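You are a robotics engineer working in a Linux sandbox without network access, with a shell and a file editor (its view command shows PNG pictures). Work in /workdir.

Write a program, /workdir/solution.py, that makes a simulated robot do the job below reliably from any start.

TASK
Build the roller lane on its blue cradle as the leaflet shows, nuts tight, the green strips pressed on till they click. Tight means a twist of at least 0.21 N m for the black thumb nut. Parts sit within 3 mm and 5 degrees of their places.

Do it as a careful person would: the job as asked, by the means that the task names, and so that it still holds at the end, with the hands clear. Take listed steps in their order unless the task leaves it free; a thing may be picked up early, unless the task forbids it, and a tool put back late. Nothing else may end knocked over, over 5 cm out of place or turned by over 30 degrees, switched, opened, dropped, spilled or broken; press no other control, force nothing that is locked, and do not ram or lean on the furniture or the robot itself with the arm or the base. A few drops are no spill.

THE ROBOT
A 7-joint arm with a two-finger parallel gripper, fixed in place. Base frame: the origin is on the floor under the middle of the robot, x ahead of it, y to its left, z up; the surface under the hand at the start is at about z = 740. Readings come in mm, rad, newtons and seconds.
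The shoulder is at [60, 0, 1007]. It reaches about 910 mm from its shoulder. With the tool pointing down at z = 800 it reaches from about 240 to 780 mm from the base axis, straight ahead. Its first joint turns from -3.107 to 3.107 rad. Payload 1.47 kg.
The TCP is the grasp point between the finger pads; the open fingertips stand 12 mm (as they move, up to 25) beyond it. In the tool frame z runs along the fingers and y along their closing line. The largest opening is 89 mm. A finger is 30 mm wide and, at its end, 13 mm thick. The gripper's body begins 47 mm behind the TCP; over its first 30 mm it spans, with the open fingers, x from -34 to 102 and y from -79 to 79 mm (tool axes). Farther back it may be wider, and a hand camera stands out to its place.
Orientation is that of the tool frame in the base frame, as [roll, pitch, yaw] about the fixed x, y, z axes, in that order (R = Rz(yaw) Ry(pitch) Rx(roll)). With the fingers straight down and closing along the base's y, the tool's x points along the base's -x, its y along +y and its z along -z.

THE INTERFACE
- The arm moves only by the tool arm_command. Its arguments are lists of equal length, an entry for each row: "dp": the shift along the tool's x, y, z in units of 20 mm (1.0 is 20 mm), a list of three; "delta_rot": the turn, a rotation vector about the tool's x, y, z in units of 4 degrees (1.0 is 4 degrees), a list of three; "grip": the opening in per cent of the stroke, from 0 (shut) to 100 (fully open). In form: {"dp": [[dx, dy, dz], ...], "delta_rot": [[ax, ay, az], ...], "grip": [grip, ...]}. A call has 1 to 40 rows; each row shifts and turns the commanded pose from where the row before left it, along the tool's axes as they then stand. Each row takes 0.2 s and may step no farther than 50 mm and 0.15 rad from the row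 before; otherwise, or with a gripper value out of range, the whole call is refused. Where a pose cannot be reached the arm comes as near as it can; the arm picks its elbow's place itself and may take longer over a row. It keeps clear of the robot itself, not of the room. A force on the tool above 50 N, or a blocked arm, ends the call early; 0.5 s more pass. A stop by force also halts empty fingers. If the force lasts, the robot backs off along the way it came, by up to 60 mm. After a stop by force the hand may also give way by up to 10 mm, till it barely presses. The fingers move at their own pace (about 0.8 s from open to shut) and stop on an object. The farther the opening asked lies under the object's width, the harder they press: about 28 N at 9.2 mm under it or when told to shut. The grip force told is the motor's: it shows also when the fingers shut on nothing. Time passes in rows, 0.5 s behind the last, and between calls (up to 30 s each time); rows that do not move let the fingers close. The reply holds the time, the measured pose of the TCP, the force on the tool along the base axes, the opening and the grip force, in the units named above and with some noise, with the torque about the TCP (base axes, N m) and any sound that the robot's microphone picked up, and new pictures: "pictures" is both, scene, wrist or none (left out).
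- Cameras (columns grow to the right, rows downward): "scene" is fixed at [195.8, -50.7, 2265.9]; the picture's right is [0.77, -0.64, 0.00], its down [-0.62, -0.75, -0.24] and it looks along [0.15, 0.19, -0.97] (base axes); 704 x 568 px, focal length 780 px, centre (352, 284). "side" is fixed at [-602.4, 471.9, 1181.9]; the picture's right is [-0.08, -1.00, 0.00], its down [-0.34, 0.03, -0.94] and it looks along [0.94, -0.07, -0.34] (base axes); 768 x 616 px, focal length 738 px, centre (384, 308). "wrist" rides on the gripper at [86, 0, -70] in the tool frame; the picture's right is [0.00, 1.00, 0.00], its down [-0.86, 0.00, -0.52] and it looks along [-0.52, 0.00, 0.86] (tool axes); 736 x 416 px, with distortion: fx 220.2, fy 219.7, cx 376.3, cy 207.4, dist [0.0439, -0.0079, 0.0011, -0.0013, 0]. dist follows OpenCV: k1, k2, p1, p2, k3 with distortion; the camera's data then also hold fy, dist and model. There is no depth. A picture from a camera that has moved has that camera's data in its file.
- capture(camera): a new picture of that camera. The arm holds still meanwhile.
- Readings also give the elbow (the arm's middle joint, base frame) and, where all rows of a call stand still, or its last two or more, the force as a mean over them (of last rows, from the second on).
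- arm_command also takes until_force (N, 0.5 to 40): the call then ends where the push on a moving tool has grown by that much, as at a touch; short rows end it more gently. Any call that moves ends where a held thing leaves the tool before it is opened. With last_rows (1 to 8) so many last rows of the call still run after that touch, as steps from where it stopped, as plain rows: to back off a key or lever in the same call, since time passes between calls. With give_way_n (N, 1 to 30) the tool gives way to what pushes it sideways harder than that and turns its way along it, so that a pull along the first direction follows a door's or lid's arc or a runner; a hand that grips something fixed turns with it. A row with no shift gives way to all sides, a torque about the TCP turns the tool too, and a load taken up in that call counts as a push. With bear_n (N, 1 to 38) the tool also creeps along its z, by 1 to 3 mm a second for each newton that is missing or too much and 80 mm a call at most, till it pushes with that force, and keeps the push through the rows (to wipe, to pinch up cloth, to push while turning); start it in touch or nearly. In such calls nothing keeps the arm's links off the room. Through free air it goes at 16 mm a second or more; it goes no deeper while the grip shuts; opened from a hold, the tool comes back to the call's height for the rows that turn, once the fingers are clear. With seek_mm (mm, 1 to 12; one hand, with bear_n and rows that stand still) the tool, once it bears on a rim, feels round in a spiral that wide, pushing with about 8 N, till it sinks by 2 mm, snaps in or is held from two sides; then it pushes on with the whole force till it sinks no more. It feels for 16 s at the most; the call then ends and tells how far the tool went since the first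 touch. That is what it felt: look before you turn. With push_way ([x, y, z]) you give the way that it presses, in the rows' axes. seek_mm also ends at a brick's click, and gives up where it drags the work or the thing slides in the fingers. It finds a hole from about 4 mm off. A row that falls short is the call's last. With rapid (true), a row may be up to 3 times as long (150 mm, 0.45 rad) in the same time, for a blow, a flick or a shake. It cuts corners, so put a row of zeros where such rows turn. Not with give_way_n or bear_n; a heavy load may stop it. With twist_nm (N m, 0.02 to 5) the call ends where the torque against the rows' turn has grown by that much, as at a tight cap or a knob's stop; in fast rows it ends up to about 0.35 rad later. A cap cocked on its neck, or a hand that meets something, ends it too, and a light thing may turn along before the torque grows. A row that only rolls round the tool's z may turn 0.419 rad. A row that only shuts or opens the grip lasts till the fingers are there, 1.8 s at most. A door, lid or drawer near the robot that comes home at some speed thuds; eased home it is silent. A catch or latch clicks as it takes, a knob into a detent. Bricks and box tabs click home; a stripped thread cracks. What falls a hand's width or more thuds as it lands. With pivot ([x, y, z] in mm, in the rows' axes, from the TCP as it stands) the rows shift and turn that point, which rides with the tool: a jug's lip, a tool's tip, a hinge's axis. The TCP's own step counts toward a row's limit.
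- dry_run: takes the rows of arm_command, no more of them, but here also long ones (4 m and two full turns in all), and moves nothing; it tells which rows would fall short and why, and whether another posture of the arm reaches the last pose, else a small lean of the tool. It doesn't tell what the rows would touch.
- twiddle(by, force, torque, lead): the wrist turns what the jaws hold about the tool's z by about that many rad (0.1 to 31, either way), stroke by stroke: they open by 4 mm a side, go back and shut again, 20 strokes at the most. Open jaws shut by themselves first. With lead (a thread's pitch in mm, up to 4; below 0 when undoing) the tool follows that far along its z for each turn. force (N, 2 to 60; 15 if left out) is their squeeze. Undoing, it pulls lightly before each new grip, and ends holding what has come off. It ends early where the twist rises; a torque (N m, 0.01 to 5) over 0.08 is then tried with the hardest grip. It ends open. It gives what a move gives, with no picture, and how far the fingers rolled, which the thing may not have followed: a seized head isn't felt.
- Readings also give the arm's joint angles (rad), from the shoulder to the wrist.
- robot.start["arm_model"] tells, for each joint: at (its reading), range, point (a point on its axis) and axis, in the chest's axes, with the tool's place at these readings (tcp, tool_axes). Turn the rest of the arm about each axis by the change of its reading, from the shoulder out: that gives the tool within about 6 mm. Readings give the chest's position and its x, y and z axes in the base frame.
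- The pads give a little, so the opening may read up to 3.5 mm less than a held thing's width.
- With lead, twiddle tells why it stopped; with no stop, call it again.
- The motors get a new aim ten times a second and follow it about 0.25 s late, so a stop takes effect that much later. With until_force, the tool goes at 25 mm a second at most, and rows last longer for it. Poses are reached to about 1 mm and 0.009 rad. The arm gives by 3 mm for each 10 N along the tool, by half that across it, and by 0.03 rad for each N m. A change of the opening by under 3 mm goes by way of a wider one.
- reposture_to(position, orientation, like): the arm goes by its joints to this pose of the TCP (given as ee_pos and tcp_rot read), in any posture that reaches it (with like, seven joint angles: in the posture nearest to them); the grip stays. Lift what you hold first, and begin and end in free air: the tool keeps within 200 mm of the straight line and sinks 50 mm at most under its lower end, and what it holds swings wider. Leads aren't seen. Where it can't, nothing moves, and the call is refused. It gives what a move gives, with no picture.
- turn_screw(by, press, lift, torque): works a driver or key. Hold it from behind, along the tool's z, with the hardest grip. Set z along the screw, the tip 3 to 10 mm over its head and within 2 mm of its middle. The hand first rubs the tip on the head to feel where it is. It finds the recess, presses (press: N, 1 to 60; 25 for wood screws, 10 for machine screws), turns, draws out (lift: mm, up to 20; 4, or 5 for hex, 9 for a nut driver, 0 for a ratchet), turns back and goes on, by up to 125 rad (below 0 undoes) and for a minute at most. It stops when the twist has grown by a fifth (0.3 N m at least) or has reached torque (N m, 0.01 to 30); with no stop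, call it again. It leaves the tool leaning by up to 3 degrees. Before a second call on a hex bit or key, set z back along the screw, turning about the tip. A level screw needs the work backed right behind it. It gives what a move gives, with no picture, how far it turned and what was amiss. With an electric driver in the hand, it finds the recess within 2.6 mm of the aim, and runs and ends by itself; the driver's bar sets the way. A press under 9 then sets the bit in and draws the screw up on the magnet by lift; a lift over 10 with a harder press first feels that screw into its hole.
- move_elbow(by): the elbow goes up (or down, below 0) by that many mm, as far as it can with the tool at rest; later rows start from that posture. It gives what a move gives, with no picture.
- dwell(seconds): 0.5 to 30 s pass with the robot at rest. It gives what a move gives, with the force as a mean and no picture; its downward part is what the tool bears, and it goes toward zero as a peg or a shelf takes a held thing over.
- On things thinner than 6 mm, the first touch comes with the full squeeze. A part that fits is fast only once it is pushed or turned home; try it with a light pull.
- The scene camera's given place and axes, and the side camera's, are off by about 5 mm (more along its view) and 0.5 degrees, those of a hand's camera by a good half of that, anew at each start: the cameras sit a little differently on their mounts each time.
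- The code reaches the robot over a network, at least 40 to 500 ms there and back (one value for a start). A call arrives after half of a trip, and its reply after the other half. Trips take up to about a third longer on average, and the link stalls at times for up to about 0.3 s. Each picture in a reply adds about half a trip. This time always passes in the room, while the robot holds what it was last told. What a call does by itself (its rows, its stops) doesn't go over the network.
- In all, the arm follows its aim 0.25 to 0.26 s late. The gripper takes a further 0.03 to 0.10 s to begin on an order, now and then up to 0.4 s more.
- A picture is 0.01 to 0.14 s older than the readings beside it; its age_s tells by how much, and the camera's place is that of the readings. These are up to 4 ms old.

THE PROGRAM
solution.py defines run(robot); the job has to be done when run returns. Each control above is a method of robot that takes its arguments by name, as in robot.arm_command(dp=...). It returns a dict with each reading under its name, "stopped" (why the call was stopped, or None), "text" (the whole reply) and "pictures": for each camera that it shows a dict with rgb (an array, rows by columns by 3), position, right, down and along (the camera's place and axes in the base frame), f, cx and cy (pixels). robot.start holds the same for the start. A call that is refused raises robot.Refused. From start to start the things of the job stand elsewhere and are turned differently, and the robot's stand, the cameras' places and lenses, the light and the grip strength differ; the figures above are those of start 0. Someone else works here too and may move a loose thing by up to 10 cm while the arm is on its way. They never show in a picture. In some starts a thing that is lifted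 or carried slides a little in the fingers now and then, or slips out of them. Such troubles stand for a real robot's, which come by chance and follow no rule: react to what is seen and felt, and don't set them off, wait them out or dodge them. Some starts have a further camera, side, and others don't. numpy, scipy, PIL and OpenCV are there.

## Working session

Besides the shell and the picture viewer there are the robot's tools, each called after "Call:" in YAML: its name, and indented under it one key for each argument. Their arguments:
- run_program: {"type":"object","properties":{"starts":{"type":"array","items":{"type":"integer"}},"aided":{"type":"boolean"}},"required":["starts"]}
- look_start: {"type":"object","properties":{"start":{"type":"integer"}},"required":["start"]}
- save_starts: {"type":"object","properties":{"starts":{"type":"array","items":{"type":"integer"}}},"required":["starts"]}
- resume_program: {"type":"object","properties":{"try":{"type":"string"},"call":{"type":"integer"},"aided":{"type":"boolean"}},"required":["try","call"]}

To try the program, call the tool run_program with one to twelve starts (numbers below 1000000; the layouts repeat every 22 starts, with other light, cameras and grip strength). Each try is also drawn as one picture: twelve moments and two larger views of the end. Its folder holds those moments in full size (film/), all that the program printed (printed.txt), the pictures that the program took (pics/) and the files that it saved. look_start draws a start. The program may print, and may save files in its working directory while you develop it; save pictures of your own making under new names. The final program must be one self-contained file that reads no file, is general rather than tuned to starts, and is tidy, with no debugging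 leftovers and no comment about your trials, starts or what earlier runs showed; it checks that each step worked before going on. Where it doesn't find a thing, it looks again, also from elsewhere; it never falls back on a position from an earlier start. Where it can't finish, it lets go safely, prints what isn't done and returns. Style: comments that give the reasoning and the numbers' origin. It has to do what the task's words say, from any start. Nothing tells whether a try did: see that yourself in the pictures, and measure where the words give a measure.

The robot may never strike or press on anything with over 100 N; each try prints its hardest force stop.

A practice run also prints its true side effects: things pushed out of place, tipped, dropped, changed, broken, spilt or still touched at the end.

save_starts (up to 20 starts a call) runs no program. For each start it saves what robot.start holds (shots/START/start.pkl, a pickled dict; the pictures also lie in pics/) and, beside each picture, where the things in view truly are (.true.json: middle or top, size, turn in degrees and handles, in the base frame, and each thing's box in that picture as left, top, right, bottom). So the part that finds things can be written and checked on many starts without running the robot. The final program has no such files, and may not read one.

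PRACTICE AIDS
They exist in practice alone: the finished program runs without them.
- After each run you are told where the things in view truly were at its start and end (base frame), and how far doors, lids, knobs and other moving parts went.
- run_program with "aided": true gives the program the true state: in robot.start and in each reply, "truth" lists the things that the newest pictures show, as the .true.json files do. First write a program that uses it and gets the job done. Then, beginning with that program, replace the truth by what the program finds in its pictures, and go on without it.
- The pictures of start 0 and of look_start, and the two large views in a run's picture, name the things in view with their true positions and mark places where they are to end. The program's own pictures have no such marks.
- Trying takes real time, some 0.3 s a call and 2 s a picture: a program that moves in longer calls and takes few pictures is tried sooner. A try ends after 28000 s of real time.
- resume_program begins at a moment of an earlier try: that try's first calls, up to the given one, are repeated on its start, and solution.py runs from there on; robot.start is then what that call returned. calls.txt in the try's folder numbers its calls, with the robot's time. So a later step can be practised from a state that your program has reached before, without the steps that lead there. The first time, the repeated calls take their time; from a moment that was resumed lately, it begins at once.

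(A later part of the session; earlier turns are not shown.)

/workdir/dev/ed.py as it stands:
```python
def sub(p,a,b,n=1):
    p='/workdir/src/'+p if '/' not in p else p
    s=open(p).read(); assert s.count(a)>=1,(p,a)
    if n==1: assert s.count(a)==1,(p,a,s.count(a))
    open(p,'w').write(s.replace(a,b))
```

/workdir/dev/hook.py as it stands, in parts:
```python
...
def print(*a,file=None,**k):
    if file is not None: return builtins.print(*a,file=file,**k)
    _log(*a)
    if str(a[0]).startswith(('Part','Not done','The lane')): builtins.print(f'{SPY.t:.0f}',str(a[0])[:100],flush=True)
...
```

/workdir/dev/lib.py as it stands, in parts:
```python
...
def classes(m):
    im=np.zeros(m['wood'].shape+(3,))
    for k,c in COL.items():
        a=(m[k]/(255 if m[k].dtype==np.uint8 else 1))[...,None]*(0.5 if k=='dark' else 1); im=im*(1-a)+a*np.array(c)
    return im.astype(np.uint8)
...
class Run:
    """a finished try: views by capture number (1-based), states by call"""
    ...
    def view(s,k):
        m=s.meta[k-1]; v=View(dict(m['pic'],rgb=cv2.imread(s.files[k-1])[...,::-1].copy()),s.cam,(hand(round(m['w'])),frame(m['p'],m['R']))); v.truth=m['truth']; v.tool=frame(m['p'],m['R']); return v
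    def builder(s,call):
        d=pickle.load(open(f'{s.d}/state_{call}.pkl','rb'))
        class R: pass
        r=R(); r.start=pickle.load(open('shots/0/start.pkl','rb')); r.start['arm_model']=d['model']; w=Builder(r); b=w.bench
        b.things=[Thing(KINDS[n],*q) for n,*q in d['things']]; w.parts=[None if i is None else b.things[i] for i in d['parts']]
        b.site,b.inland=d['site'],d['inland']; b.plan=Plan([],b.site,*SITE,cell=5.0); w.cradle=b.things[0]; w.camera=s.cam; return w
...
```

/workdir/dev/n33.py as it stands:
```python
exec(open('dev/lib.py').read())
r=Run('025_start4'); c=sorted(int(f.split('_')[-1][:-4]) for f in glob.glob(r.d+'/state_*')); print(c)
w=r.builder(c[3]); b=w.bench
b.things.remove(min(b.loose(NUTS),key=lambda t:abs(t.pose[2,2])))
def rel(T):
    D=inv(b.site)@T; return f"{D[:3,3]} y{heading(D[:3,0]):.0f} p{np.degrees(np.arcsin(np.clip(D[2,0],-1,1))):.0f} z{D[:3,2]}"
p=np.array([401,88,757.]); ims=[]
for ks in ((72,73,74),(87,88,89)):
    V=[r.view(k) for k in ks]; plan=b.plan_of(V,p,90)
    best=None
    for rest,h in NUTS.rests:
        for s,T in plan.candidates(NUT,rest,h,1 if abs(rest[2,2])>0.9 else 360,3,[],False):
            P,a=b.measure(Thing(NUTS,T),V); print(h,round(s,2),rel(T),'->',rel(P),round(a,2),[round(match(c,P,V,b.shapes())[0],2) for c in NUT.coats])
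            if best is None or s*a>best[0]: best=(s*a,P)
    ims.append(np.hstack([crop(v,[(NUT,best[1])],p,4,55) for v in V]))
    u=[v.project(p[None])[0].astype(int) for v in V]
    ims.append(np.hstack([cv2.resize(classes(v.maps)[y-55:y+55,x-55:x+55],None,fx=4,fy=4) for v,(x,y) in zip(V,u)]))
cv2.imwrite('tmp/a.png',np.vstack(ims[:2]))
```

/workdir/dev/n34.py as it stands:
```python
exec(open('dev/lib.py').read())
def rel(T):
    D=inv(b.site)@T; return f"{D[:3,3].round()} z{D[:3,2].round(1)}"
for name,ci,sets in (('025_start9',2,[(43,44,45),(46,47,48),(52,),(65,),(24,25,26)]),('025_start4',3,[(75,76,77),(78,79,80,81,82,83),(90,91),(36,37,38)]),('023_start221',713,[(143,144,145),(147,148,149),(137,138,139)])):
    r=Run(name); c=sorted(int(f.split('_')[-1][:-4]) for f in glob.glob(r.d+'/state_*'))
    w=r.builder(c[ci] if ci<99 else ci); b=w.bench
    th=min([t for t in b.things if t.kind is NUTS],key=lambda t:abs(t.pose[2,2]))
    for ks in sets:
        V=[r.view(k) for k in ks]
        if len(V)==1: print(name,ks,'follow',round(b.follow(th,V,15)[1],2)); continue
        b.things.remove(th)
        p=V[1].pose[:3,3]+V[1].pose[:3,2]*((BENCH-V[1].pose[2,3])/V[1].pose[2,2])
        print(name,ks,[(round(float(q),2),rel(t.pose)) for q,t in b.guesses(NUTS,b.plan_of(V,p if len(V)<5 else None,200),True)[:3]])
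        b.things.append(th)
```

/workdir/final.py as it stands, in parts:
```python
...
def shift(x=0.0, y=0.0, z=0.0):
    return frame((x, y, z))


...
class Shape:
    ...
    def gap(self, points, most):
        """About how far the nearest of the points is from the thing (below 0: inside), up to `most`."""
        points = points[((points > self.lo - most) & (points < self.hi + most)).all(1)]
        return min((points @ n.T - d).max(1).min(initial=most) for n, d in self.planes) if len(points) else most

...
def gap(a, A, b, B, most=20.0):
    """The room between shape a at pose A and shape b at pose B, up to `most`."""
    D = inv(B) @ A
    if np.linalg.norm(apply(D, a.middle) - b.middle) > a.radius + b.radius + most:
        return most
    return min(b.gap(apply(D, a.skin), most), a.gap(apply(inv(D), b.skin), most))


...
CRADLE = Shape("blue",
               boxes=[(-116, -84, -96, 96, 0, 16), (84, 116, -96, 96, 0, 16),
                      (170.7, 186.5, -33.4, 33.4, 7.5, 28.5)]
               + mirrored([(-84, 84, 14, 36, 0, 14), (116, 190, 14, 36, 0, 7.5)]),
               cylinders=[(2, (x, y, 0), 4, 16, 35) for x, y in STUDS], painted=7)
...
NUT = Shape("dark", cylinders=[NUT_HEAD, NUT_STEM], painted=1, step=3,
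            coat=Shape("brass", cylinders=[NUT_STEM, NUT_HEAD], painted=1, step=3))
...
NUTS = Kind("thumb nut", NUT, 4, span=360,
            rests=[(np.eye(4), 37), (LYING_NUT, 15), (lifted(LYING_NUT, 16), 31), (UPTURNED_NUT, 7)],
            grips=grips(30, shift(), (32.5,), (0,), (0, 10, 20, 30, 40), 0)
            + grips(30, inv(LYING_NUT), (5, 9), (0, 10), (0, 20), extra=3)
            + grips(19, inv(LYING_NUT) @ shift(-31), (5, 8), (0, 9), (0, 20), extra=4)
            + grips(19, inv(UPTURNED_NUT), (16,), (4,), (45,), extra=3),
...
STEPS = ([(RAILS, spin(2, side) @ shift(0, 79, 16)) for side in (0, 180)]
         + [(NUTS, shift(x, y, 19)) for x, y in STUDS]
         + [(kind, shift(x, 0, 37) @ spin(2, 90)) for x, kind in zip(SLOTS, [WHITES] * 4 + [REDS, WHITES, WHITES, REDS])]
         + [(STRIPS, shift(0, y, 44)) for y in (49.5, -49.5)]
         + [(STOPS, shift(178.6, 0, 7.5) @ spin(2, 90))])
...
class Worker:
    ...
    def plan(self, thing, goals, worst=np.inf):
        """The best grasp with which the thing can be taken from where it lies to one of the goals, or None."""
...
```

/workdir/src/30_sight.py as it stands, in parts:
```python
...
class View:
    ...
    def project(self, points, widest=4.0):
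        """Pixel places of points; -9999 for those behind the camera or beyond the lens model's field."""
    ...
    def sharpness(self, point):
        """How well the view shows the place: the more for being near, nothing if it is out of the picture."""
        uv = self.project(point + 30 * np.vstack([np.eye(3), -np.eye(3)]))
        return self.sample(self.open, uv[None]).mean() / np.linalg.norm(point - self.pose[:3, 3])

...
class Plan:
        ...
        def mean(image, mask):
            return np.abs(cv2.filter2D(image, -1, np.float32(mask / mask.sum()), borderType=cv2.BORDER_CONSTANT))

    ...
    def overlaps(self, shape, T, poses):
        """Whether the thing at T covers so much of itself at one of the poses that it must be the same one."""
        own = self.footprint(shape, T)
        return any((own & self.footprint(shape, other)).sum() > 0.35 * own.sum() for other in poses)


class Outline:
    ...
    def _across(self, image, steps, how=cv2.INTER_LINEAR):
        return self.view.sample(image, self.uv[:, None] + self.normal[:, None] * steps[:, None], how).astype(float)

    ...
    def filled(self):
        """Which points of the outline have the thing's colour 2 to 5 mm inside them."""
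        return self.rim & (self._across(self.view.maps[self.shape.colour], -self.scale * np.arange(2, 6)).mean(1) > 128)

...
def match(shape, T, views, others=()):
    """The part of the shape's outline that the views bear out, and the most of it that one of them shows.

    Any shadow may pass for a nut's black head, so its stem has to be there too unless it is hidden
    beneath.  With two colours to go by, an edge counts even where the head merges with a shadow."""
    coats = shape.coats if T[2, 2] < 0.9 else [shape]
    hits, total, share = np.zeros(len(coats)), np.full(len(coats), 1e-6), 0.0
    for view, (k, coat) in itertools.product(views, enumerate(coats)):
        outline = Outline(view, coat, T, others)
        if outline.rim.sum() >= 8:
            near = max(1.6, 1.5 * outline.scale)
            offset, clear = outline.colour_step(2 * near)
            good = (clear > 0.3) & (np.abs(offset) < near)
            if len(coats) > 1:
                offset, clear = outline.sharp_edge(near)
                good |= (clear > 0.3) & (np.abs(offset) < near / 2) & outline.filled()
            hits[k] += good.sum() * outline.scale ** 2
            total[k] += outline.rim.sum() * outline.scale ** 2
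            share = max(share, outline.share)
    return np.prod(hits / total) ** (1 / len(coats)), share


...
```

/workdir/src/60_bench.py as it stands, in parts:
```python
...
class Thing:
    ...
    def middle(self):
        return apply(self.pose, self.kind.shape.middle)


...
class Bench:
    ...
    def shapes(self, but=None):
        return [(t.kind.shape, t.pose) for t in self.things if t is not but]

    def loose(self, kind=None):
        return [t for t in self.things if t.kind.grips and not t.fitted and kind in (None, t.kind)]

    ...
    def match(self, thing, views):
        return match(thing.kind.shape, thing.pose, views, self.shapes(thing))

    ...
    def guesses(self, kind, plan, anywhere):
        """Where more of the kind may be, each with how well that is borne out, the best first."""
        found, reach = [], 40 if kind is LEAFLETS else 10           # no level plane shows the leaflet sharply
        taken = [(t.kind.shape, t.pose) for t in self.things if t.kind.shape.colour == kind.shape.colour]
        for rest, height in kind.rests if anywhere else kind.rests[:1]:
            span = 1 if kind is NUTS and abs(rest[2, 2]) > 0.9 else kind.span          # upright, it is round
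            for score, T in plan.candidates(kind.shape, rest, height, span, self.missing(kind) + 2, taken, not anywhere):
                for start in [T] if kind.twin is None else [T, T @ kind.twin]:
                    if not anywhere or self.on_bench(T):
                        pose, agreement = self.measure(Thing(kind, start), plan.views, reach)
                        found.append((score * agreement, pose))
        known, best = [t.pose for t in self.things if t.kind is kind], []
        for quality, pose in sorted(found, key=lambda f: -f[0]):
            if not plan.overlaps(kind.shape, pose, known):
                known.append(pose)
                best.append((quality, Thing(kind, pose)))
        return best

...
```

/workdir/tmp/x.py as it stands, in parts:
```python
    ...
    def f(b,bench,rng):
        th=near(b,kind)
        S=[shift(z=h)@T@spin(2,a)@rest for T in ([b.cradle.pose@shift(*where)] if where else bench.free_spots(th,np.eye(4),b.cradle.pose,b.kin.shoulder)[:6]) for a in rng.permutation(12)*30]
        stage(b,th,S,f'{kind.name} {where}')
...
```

```bash
cd /workdir && export OMP_NUM_THREADS=1 OPENBLAS_NUM_THREADS=1; python3 - <<'E'
exec(open('dev/ed.py').read())
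sub('src/30_sight.py','''        """Which points of the outline have the thing's colour 2 to 5 mm inside them."""
        return self.rim & (self._across(self.view.maps[self.shape.colour], -self.scale * np.arange(2, 6)).mean(1) > 128)''','''        """Which points of the outline have the thing's colour 3 to 7 mm inside them."""
        return self.rim & (self._across(self.view.maps[self.shape.colour], -self.scale * np.arange(3, 8)).max(1) > 128)''')
sub('src/60_bench.py','''            if not plan.overlaps(kind.shape, pose, known):
''','''            # A shadow in the lane may look like a part, but then lies inside of what is built.
            if not plan.overlaps(kind.shape, pose, known) \\
                    and all(gap(kind.shape, pose, t.kind.shape, t.pose) > -4.5 for t in self.things if t.fitted):
''')
sub('src/30_sight.py',"(np.abs(offset) < near / 2) & outline.filled()","(np.abs(offset) < 0.7 * near) & outline.filled()")
E
python3 dev/n33.py | cut -c1-120 | grep "^15 0.[56]\|^31 0.5"; python3 dev/n34.py; python3 - <<'E'
exec(open('dev/lib.py').read())
for k,T in STEPS: print(k.name, round(min(gap(k.shape,T,s,P) for s,P in [(CRADLE,np.eye(4))]+[(a.shape,b) for a,b in STEPS if b is not T]),1),end='; ')
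print(gap(NUT,shift(100,79,26.4),CRADLE,np.eye(4)))
E
```

```text
15 0.6 [130.1   27.54   9.4 ] y-63 p-80 z[ 0.45 -0.88  0.18] -> [126.23  31.01  17.94] y-109 p-89 z[ 0.56 -0.83  0.01] 0
31 0.59 [131.93  37.06  25.4 ] y-81 p-80 z[ 0.15 -0.97  0.18] -> [135.1   34.07  14.95] y-86 p-84 z[ 0.2  -0.98  0.1 ] 0
15 0.56 [130.1   27.54   9.4 ] y-63 p-80 z[ 0.45 -0.88  0.18] -> [127.23  30.96  19.73] y128 p-83 z[ 0.54 -0.84 -0.12] 0
31 0.55 [128.93  37.06  25.4 ] y-81 p-80 z[ 0.15 -0.97  0.18] -> [134.43  35.23  15.47] y-93 p-86 z[ 0.26 -0.96  0.07] 0
025_start9 (43, 44, 45) [(0.42, '[161.  42.  18.] z[-0.1 -1.   0.1]'), (0.13, '[ 117. -128.    0.] z[-0. -0.  1.]'), (0.1, '[  98. -128.   -0.] z[0. 0. 1.]')]
025_start9 (46, 47, 48) [(0.41, '[161.  42.  18.] z[-0.1 -1.   0.1]'), (0.2, '[ 179. -126.    1.] z[-0.  0.  1.]'), (0.06, '[  89. -124.    0.] z[-0. -0.  1.]')]
025_start9 (52,) follow 0.52
025_start9 (65,) follow 0.37
025_start9 (24, 25, 26) [(0.67, '[288. -24.  10.] z[-0.  -1.   0.2]')]
025_start4 (75, 76, 77) [(0.52, '[127.  31.  20.] z[ 0.5 -0.8 -0.1]')]
025_start4 (78, 79, 80, 81, 82, 83) [(0.21, '[628. 331.  -0.] z[0. 0. 1.]'), (0.08, '[145.  29.  34.] z[-0.6 -0.8  0.2]'), (0.0, '[-40. 351.   9.] z[-0.4 -0.9  0.2]')]
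025_start4 (90, 91) [(0.15, '[-76. 162.  -0.] z[ 0. -0.  1.]'), (0.1, '[-93. 159.   0.] z[0. 0. 1.]'), (0.06, '[-115.  252.   -0.] z[-0.  0.  1.]')]
025_start4 (36, 37, 38) [(0.16, '[-206.   21.    1.] z[-0.9  0.4  0.2]'), (0.1, '[-260.  -50.   23.] z[-0.1 -1.   0.1]'), (0.1, '[-258.   52.   -6.] z[-0.1 -0.1  1. ]')]
023_start221 (143, 144, 145) [(0.44, '[-160.  -16.    0.] z[-0. -0.  1.]'), (0.12, '[-322. -105.    0.] z[-0. -0.  1.]'), (0.06, '[-380.  -45.   22.] z[ 1.  -0.   0.2]')]
023_start221 (147, 148, 149) [(0.19, '[-179.  -33.    0.] z[-0. -0.  1.]'), (0.11, '[-255. -107.   25.] z[-0.7 -0.7  0.2]'), (0.03, '[-390.  -77.   -1.] z[0.4 0.9 0.1]')]
023_start221 (137, 138, 139) [(0.06, '[-184.   56.   44.] z[-0.  0. -1.]'), (0.03, '[-187.   18.   10.] z[0.4 0.9 0.2]'), (0.0, '[-184.  -22.   10.] z[ 0.1 -1.   0.2]')]
rail -5.0; rail -5.0; thumb nut -5.4; thumb nut -5.4; thumb nut -5.4; thumb nut -5.4; white roller 0.1; white roller 0.1; white roller 0.1; white roller 0.1; red roller 0.1; white roller 0.1; white roller 0.1; red roller 0.1; guide strip -5.0; guide strip -5.0; end stop -2.9; -5.386858878387087
```

```bash
cd /workdir && export OMP_NUM_THREADS=1 OPENBLAS_NUM_THREADS=1; python3 - <<'E'
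exec(open('dev/ed.py').read())
sub('src/60_bench.py','''            # A shadow in the lane may look like a part, but then lies inside of what is built.
            if not plan.overlaps(kind.shape, pose, known) \\
                    and all(gap(kind.shape, pose, t.kind.shape, t.pose) > -4.5 for t in self.things if t.fitted):
''','''            if not plan.overlaps(kind.shape, pose, known):
''')
E
cat > dev/n36.py <<'E'
exec(open('dev/lib.py').read())
ims=[]
for n in range(220,230):
    r=Run(f'023_start{n}'); c=sorted(int(f.split('_')[-1][:-4]) for f in glob.glob(r.d+'/state_*')); out=[]
    for ci in c:
        d=pickle.load(open(f'{r.d}/state_{ci}.pkl','rb'))
        if 2<=d['step']<=5:
            w=r.builder(ci); b=w.bench; k=[i for i,m in enumerate(r.meta) if m['n']>ci][0]+1; V=[r.view(k+i) for i in range(3)]
            if not b.loose(NUTS): continue
            t=max(b.loose(NUTS),key=lambda t:sum(v.sharpness(t.middle) for v in V))
            out.append(match(NUT.coats[1],t.pose,V,b.shapes(t))[0])
            if d['step']==3:
                t=w.parts[2]; v=r.view(k-2); x,y=v.project(t.middle[None])[0].astype(int); 
                ims.append(np.vstack([cv2.resize(a[max(y-45,0):y+45,max(x-45,0):x+45],(180,180)) for a in (v.rgb[...,::-1],classes(v.maps))]))
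    print(n,np.array(out))
cv2.imwrite('tmp/a.png',np.hstack(ims[:10]))
E
python3 dev/n36.py
```

```text
220 [0.68 0.88 0.75 0.49 0.77]
221 [0.92 0.54 0.92 0.92 0.82]
222 [0.82 0.91 0.76 0.78]
223 [0.82 0.74 0.87 0.89]
224 [0.9  0.91 0.81 0.92 0.17]
225 [0.96 0.82 0.34 0.79]
226 [0.74 0.73 0.95 0.92]
227 [0.77 0.4  0.63 0.53]
228 [0.74 0.56 0.5  0.18]
229 [0.85 0.87 0.91 0.87]
```

View /workdir/tmp/a.png

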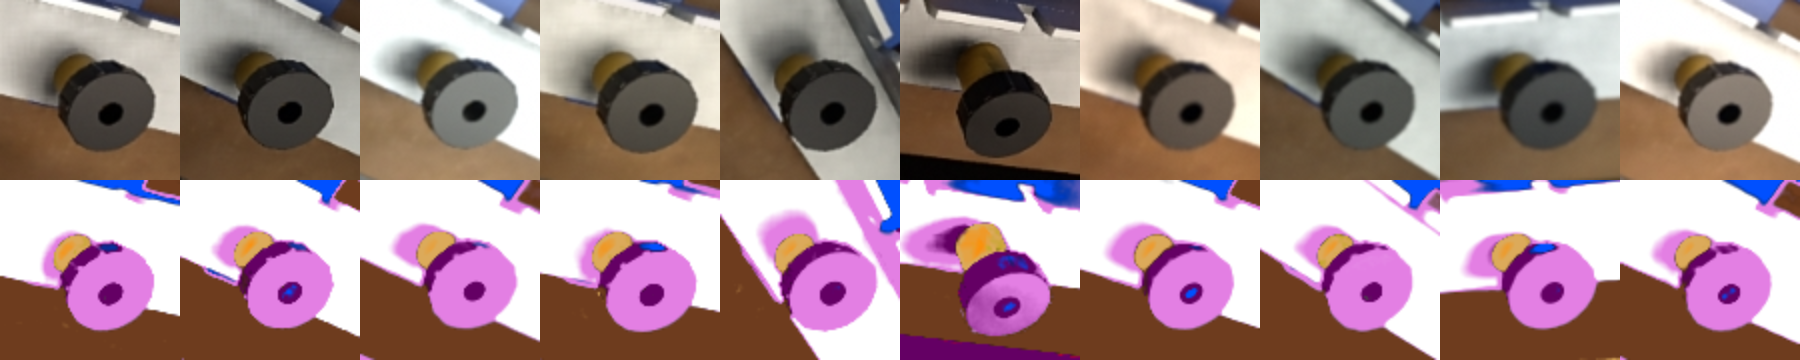

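```bash
cd /workdir; ls; wc -l src/*.py; cat mk.sh; cat dev/hdr.py; cat src/10_geom.py src/20_parts.py
```

```text
bak
cols.pkl
dev
final.py
lay.py
mk.sh
o1.txt
o2.txt
pics
res.sh
runs
shots
solution.py
src
start0
t.png
tmp
tools_m.py
  156 src/10_geom.py
   42 src/20_parts.py
  341 src/30_sight.py
  202 src/40_arm.py
  114 src/50_kinds.py
  187 src/60_bench.py
  384 src/70_hand.py
  241 src/80_build.py
 1667 total
#!/bin/sh
cat dev/hdr.py src/*.py > final.py
if [ "$1" = final ]; then cp final.py solution.py; else cat final.py dev/hook.py $1 > solution.py; fi
python3 -m pyflakes final.py 2>/dev/null; python3 -c "import solution"
import collections
import contextlib
import dataclasses
import functools
import itertools

import cv2
import numpy as np
from numpy.linalg import inv
from scipy.ndimage import gaussian_filter1d
from scipy.spatial import cKDTree
from scipy.spatial.transform import Rotation

# ---------------------------------------------------------------- geometry
# Lengths are in mm, and a pose is a 4 x 4 matrix in the base frame unless said otherwise.

UP = np.array([0.0, 0.0, 1.0])
BENCH = 740.0                       # height of the bench top, from the task


def frame(p=(0, 0, 0), R=None):
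    T = np.eye(4)
    T[:3, 3] = p
    if R is not None:
        T[:3, :3] = R
    return T


def spin(axis, degrees):
    """A turn about the x, y or z axis (0, 1, 2)."""
    return frame(R=Rotation.from_rotvec(np.eye(3)[axis] * np.radians(degrees)).as_matrix())


def shift(x=0.0, y=0.0, z=0.0):
    return frame((x, y, z))


def lifted(T, dz):
    return shift(z=dz) @ T


def apply(T, points):
    return np.asarray(points, float) @ T[:3, :3].T + T[:3, 3]


def unit(v):
    v = np.asarray(v, float)
    return v / np.maximum(np.linalg.norm(v, axis=-1, keepdims=True), 1e-9)


def nudged(T, d):
    """T shifted by d[:3] and turned by d[3:] (rad), both in its own axes."""
    return T @ frame(d[:3], Rotation.from_rotvec(d[3:]).as_matrix())


def heading(v):
    return np.degrees(np.arctan2(v[1], v[0]))


def distance(A, B):
    return np.linalg.norm(A[:3, 3] - B[:3, 3])


def angle_between(A, B):
    return np.degrees(Rotation.from_matrix(A[:3, :3].T @ B[:3, :3]).magnitude())


def ramp(x, lo, hi):
    return np.clip((x - lo) / (hi - lo), 0, 1)


class Shape:
    """A thing made of boxes and cylinders, with points sampled along its edges.

    A box is (x0, x1, y0, y1, z0, z1), a cylinder (axis, centre, radius, from, to) and a hole the
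    rim (centre, radius) in a face that looks up.  The first `painted` solids, boxes before
    cylinders, have the thing's colour; only their outline is sought by colour.  A thing of two
    colours has a second coat: the same solids, with the others painted."""

    def __init__(self, colour=None, boxes=(), cylinders=(), holes=(), painted=None, step=4.0, coat=None):
        self.colour, self.step, self.coats = colour, step, [self, coat] if coat else [self]
        self.boxes = [np.array(b, float).reshape(3, 2) for b in boxes]
        self.cylinders = [(a, np.array(c, float), r, lo, hi) for a, c, r, lo, hi in cylinders]
        count = len(self.boxes) + len(self.cylinders)
        self.painted = np.arange(count + 1) < (count if painted is None else painted)
        self.painted[-1] = True                       # holes carry the index -1
        self.planes, self.corners, rows, flanks = [], [], [], []
        eye = np.eye(3)
        # An edge row holds a point, its tangent, the normals of its two faces and its solid.
        for k, b in enumerate(self.boxes):
            self.planes.append((np.vstack([-eye, eye]), np.r_[-b[:, 0], b[:, 1]]))
            self.corners.append(np.array(list(itertools.product(*b))))
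            for a, i, j in itertools.product(range(3), (0, 1), (0, 1)):
                u, v = (a + 1) % 3, (a + 2) % 3
                rest = np.r_[eye[a], eye[u] * (2 * i - 1), eye[v] * (2 * j - 1), k]
                corner = eye[u] * b[u, i] + eye[v] * b[v, j]
                rows += [np.concatenate([corner + eye[a] * s, rest]) for s in self._along(*b[a])]
        for k, (a, c, r, lo, hi) in enumerate(self.cylinders, len(self.boxes)):
            ring = self._ring(a, 16)
            self.planes.append((np.vstack([ring, -eye[a], eye[a]]), np.r_[ring @ c + 0.98 * r, -lo, hi]))
            self.corners.append(np.vstack([c + r * ring + eye[a] * s for s in (lo, hi)]))
            flanks += [c + r * ring[::2] + eye[a] * s for s in self._along(lo, hi)]
            for n, (s, sign) in itertools.product(self._ring(a, 32 if r > 6 else 12), ((lo, -1), (hi, 1))):
                rows.append(np.r_[c + r * n + eye[a] * s, np.cross(eye[a], n), n, sign * eye[a], k])
        for c, r in holes:
            rows += [np.r_[c + r * n, np.cross(UP, n), -n, UP, -1] for n in self._ring(2, 16)]
        rows = np.array(rows)
        # An edge that lies in or on another solid of the thing is only a seam.
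        seam = np.zeros(len(rows), bool)
        for k, (n, d) in enumerate(self.planes):
            seam |= (rows[:, :3] @ n.T <= d + 0.05).all(1) & (rows[:, 12] != k) & (rows[:, 12] >= 0)
        self.edges = rows[~seam]
        self.hull = np.vstack(self.corners)
        self.skin = np.vstack([self.edges[:, :3], self.hull] + flanks)
        self.lo, self.hi = self.hull.min(0), self.hull.max(0)
        self.middle, self.radius = (self.lo + self.hi) / 2, np.linalg.norm(self.hi - self.lo) / 2

    def _along(self, lo, hi):
        n = int((hi - lo) / self.step + 0.37)
        return lo + (np.arange(n) + 0.5) * (hi - lo) / max(n, 1)

    @staticmethod
    def _ring(axis, n):
        t = (np.arange(n) + 0.5) * 2 * np.pi / n
        return np.roll(np.c_[np.zeros(n), np.cos(t), np.sin(t)], axis, axis=1)

    def gap(self, points, most):
        """About how far the nearest of the points is from the thing (below 0: inside), up to `most`."""
        points = points[((points > self.lo - most) & (points < self.hi + most)).all(1)]
        return min((points @ n.T - d).max(1).min(initial=most) for n, d in self.planes) if len(points) else most

    def hides(self, eye, points, margin=0.0):
        """Which points the thing hides from the eye (all in the thing's frame)."""
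        hidden = np.zeros(len(points), bool)
        ray = points - eye
        reach = 1 - 0.3 / np.linalg.norm(ray, axis=1)
        for n, d in self.planes:
            speed = ray @ n.T
            speed[np.abs(speed) < 1e-9] = 1e-9
            t = (d + margin - 0.02 - n @ eye) / speed
            enter = np.where(speed < 0, t, 0.0).max(1)
            leave = np.where(speed > 0, t, 1.0).min(1)
            hidden |= enter < np.minimum(leave, reach)
        return hidden

    def seen_edges(self, eye):
        """Edge points in sight of the eye: place, tangent, way out, and whether on the painted outline."""
        e = self.edges
        to_eye = eye - e[:, :3]
        a, b = (e[:, 6:9] * to_eye).sum(1) > 0, (e[:, 9:12] * to_eye).sum(1) > 0
        rows = [np.c_[e[:, :6], e[:, 6:9] + e[:, 9:12], (a ^ b) & self.painted[e[:, 12].astype(int)]][a | b]]
        for k, (axis, c, r, lo, hi) in enumerate(self.cylinders, len(self.boxes)):
            t = np.eye(3)[axis]
            w = (eye - c) * (1 - t)
            cos = r / max(np.linalg.norm(w), r)
            for side in (-1, 1):
                n = cos * unit(w) + side * np.sqrt(1 - cos * cos) * np.cross(t, unit(w))
                rows += [np.concatenate([c + r * n + t * s, t, n, [self.painted[k]]]) for s in self._along(lo, hi)]
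        e = np.vstack(rows)
        e = e[~self.hides(eye, e[:, :3])]
        return e[:, :3], e[:, 3:6], e[:, 6:9], e[:, 9] > 0


def gap(a, A, b, B, most=20.0):
    """The room between shape a at pose A and shape b at pose B, up to `most`."""
    D = inv(B) @ A
    if np.linalg.norm(apply(D, a.middle) - b.middle) > a.radius + b.radius + most:
        return most
    return min(b.gap(apply(D, a.skin), most), a.gap(apply(inv(D), b.skin), most))


# ---------------------------------------------------------------- the kit
# All sizes were measured in close pictures of the hand camera.

def mirrored(boxes):
    """The boxes together with their mirror images across y = 0."""
    return list(boxes) + [(x0, x1, -y1, -y0, z0, z1) for x0, x1, y0, y1, z0, z1 in boxes]


# The cradle's frame lies on the bench midway between the four studs, with x toward the pocket.
STUDS = [(-100, -79), (100, 79), (100, -79), (-100, 79)]
CRADLE = Shape("blue",
               boxes=[(-116, -84, -96, 96, 0, 16), (84, 116, -96, 96, 0, 16),
                      (170.7, 186.5, -33.4, 33.4, 7.5, 28.5)]
               + mirrored([(-84, 84, 14, 36, 0, 14), (116, 190, 14, 36, 0, 7.5)]),
               cylinders=[(2, (x, y, 0), 4, 16, 35) for x, y in STUDS], painted=7)

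# A rail's frame lies under its flange, midway between the two holes.
SLOTS = np.arange(-140, 141, 40)
TEETH = np.r_[-160, (SLOTS[:, None] + (-3.5, 3.5)).ravel(), 160].reshape(-1, 2)
RAIL = Shape("pale",
             boxes=[(-160, 160, -31, 15, 0, 3), (-160, 160, -31, -28, 0, 18)]
             + [(x0, x1, -31, -28, 18, 34) for x0, x1 in TEETH],
             holes=[((x, 0, 3), 4.6) for x in (-100, 100)])

ROLLER = [(0, (0, 0, 0), r, -half, half) for r, half in ((11, 43), (4.6, 47), (3, 56))]   # body, hub, axle
WHITE_ROLLER = Shape("pale", cylinders=ROLLER, painted=1, step=3)
RED_ROLLER = Shape("red", cylinders=ROLLER, painted=1, step=3)
NUT_HEAD, NUT_STEM = (2, (0, 0, 0), 15, 30, 44), (2, (0, 0, 0), 9.5, 0, 30)
NUT = Shape("dark", cylinders=[NUT_HEAD, NUT_STEM], painted=1, step=3,
            coat=Shape("brass", cylinders=[NUT_STEM, NUT_HEAD], painted=1, step=3))
STRIP = Shape("green", boxes=[(-160, 160, -5, 5, 0, 22)])
# The stop is a plate of 84 x 14 x 42 on a tongue.  Its rounded edges take 0.7 mm off its outline.
STOP = Shape("yellow", boxes=[(-41.3, 41.3, -6.3, 6.3, 24, 65.3), (-30, 30, -5, 5, 0, 24)])

# Things that are only to be kept clear of.
HOLDER = Shape(boxes=[(-45, 45, -25, 25, -9, 0), (-38, 38, -11, 11, 0, 15)])      # in the stop's frame
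TRAY = Shape("tan", boxes=[(-95, 95, -135, 135, 0, 9)]
             + mirrored([(-95, 95, y - 2, y + 2, 9, 26.6) for y in (22, 122)]))
LEAFLET = Shape("pale", boxes=[(-210, 210, 0, 300, -3, 0)], step=8)
LEAFLET_LEAN = spin(0, 62)
```

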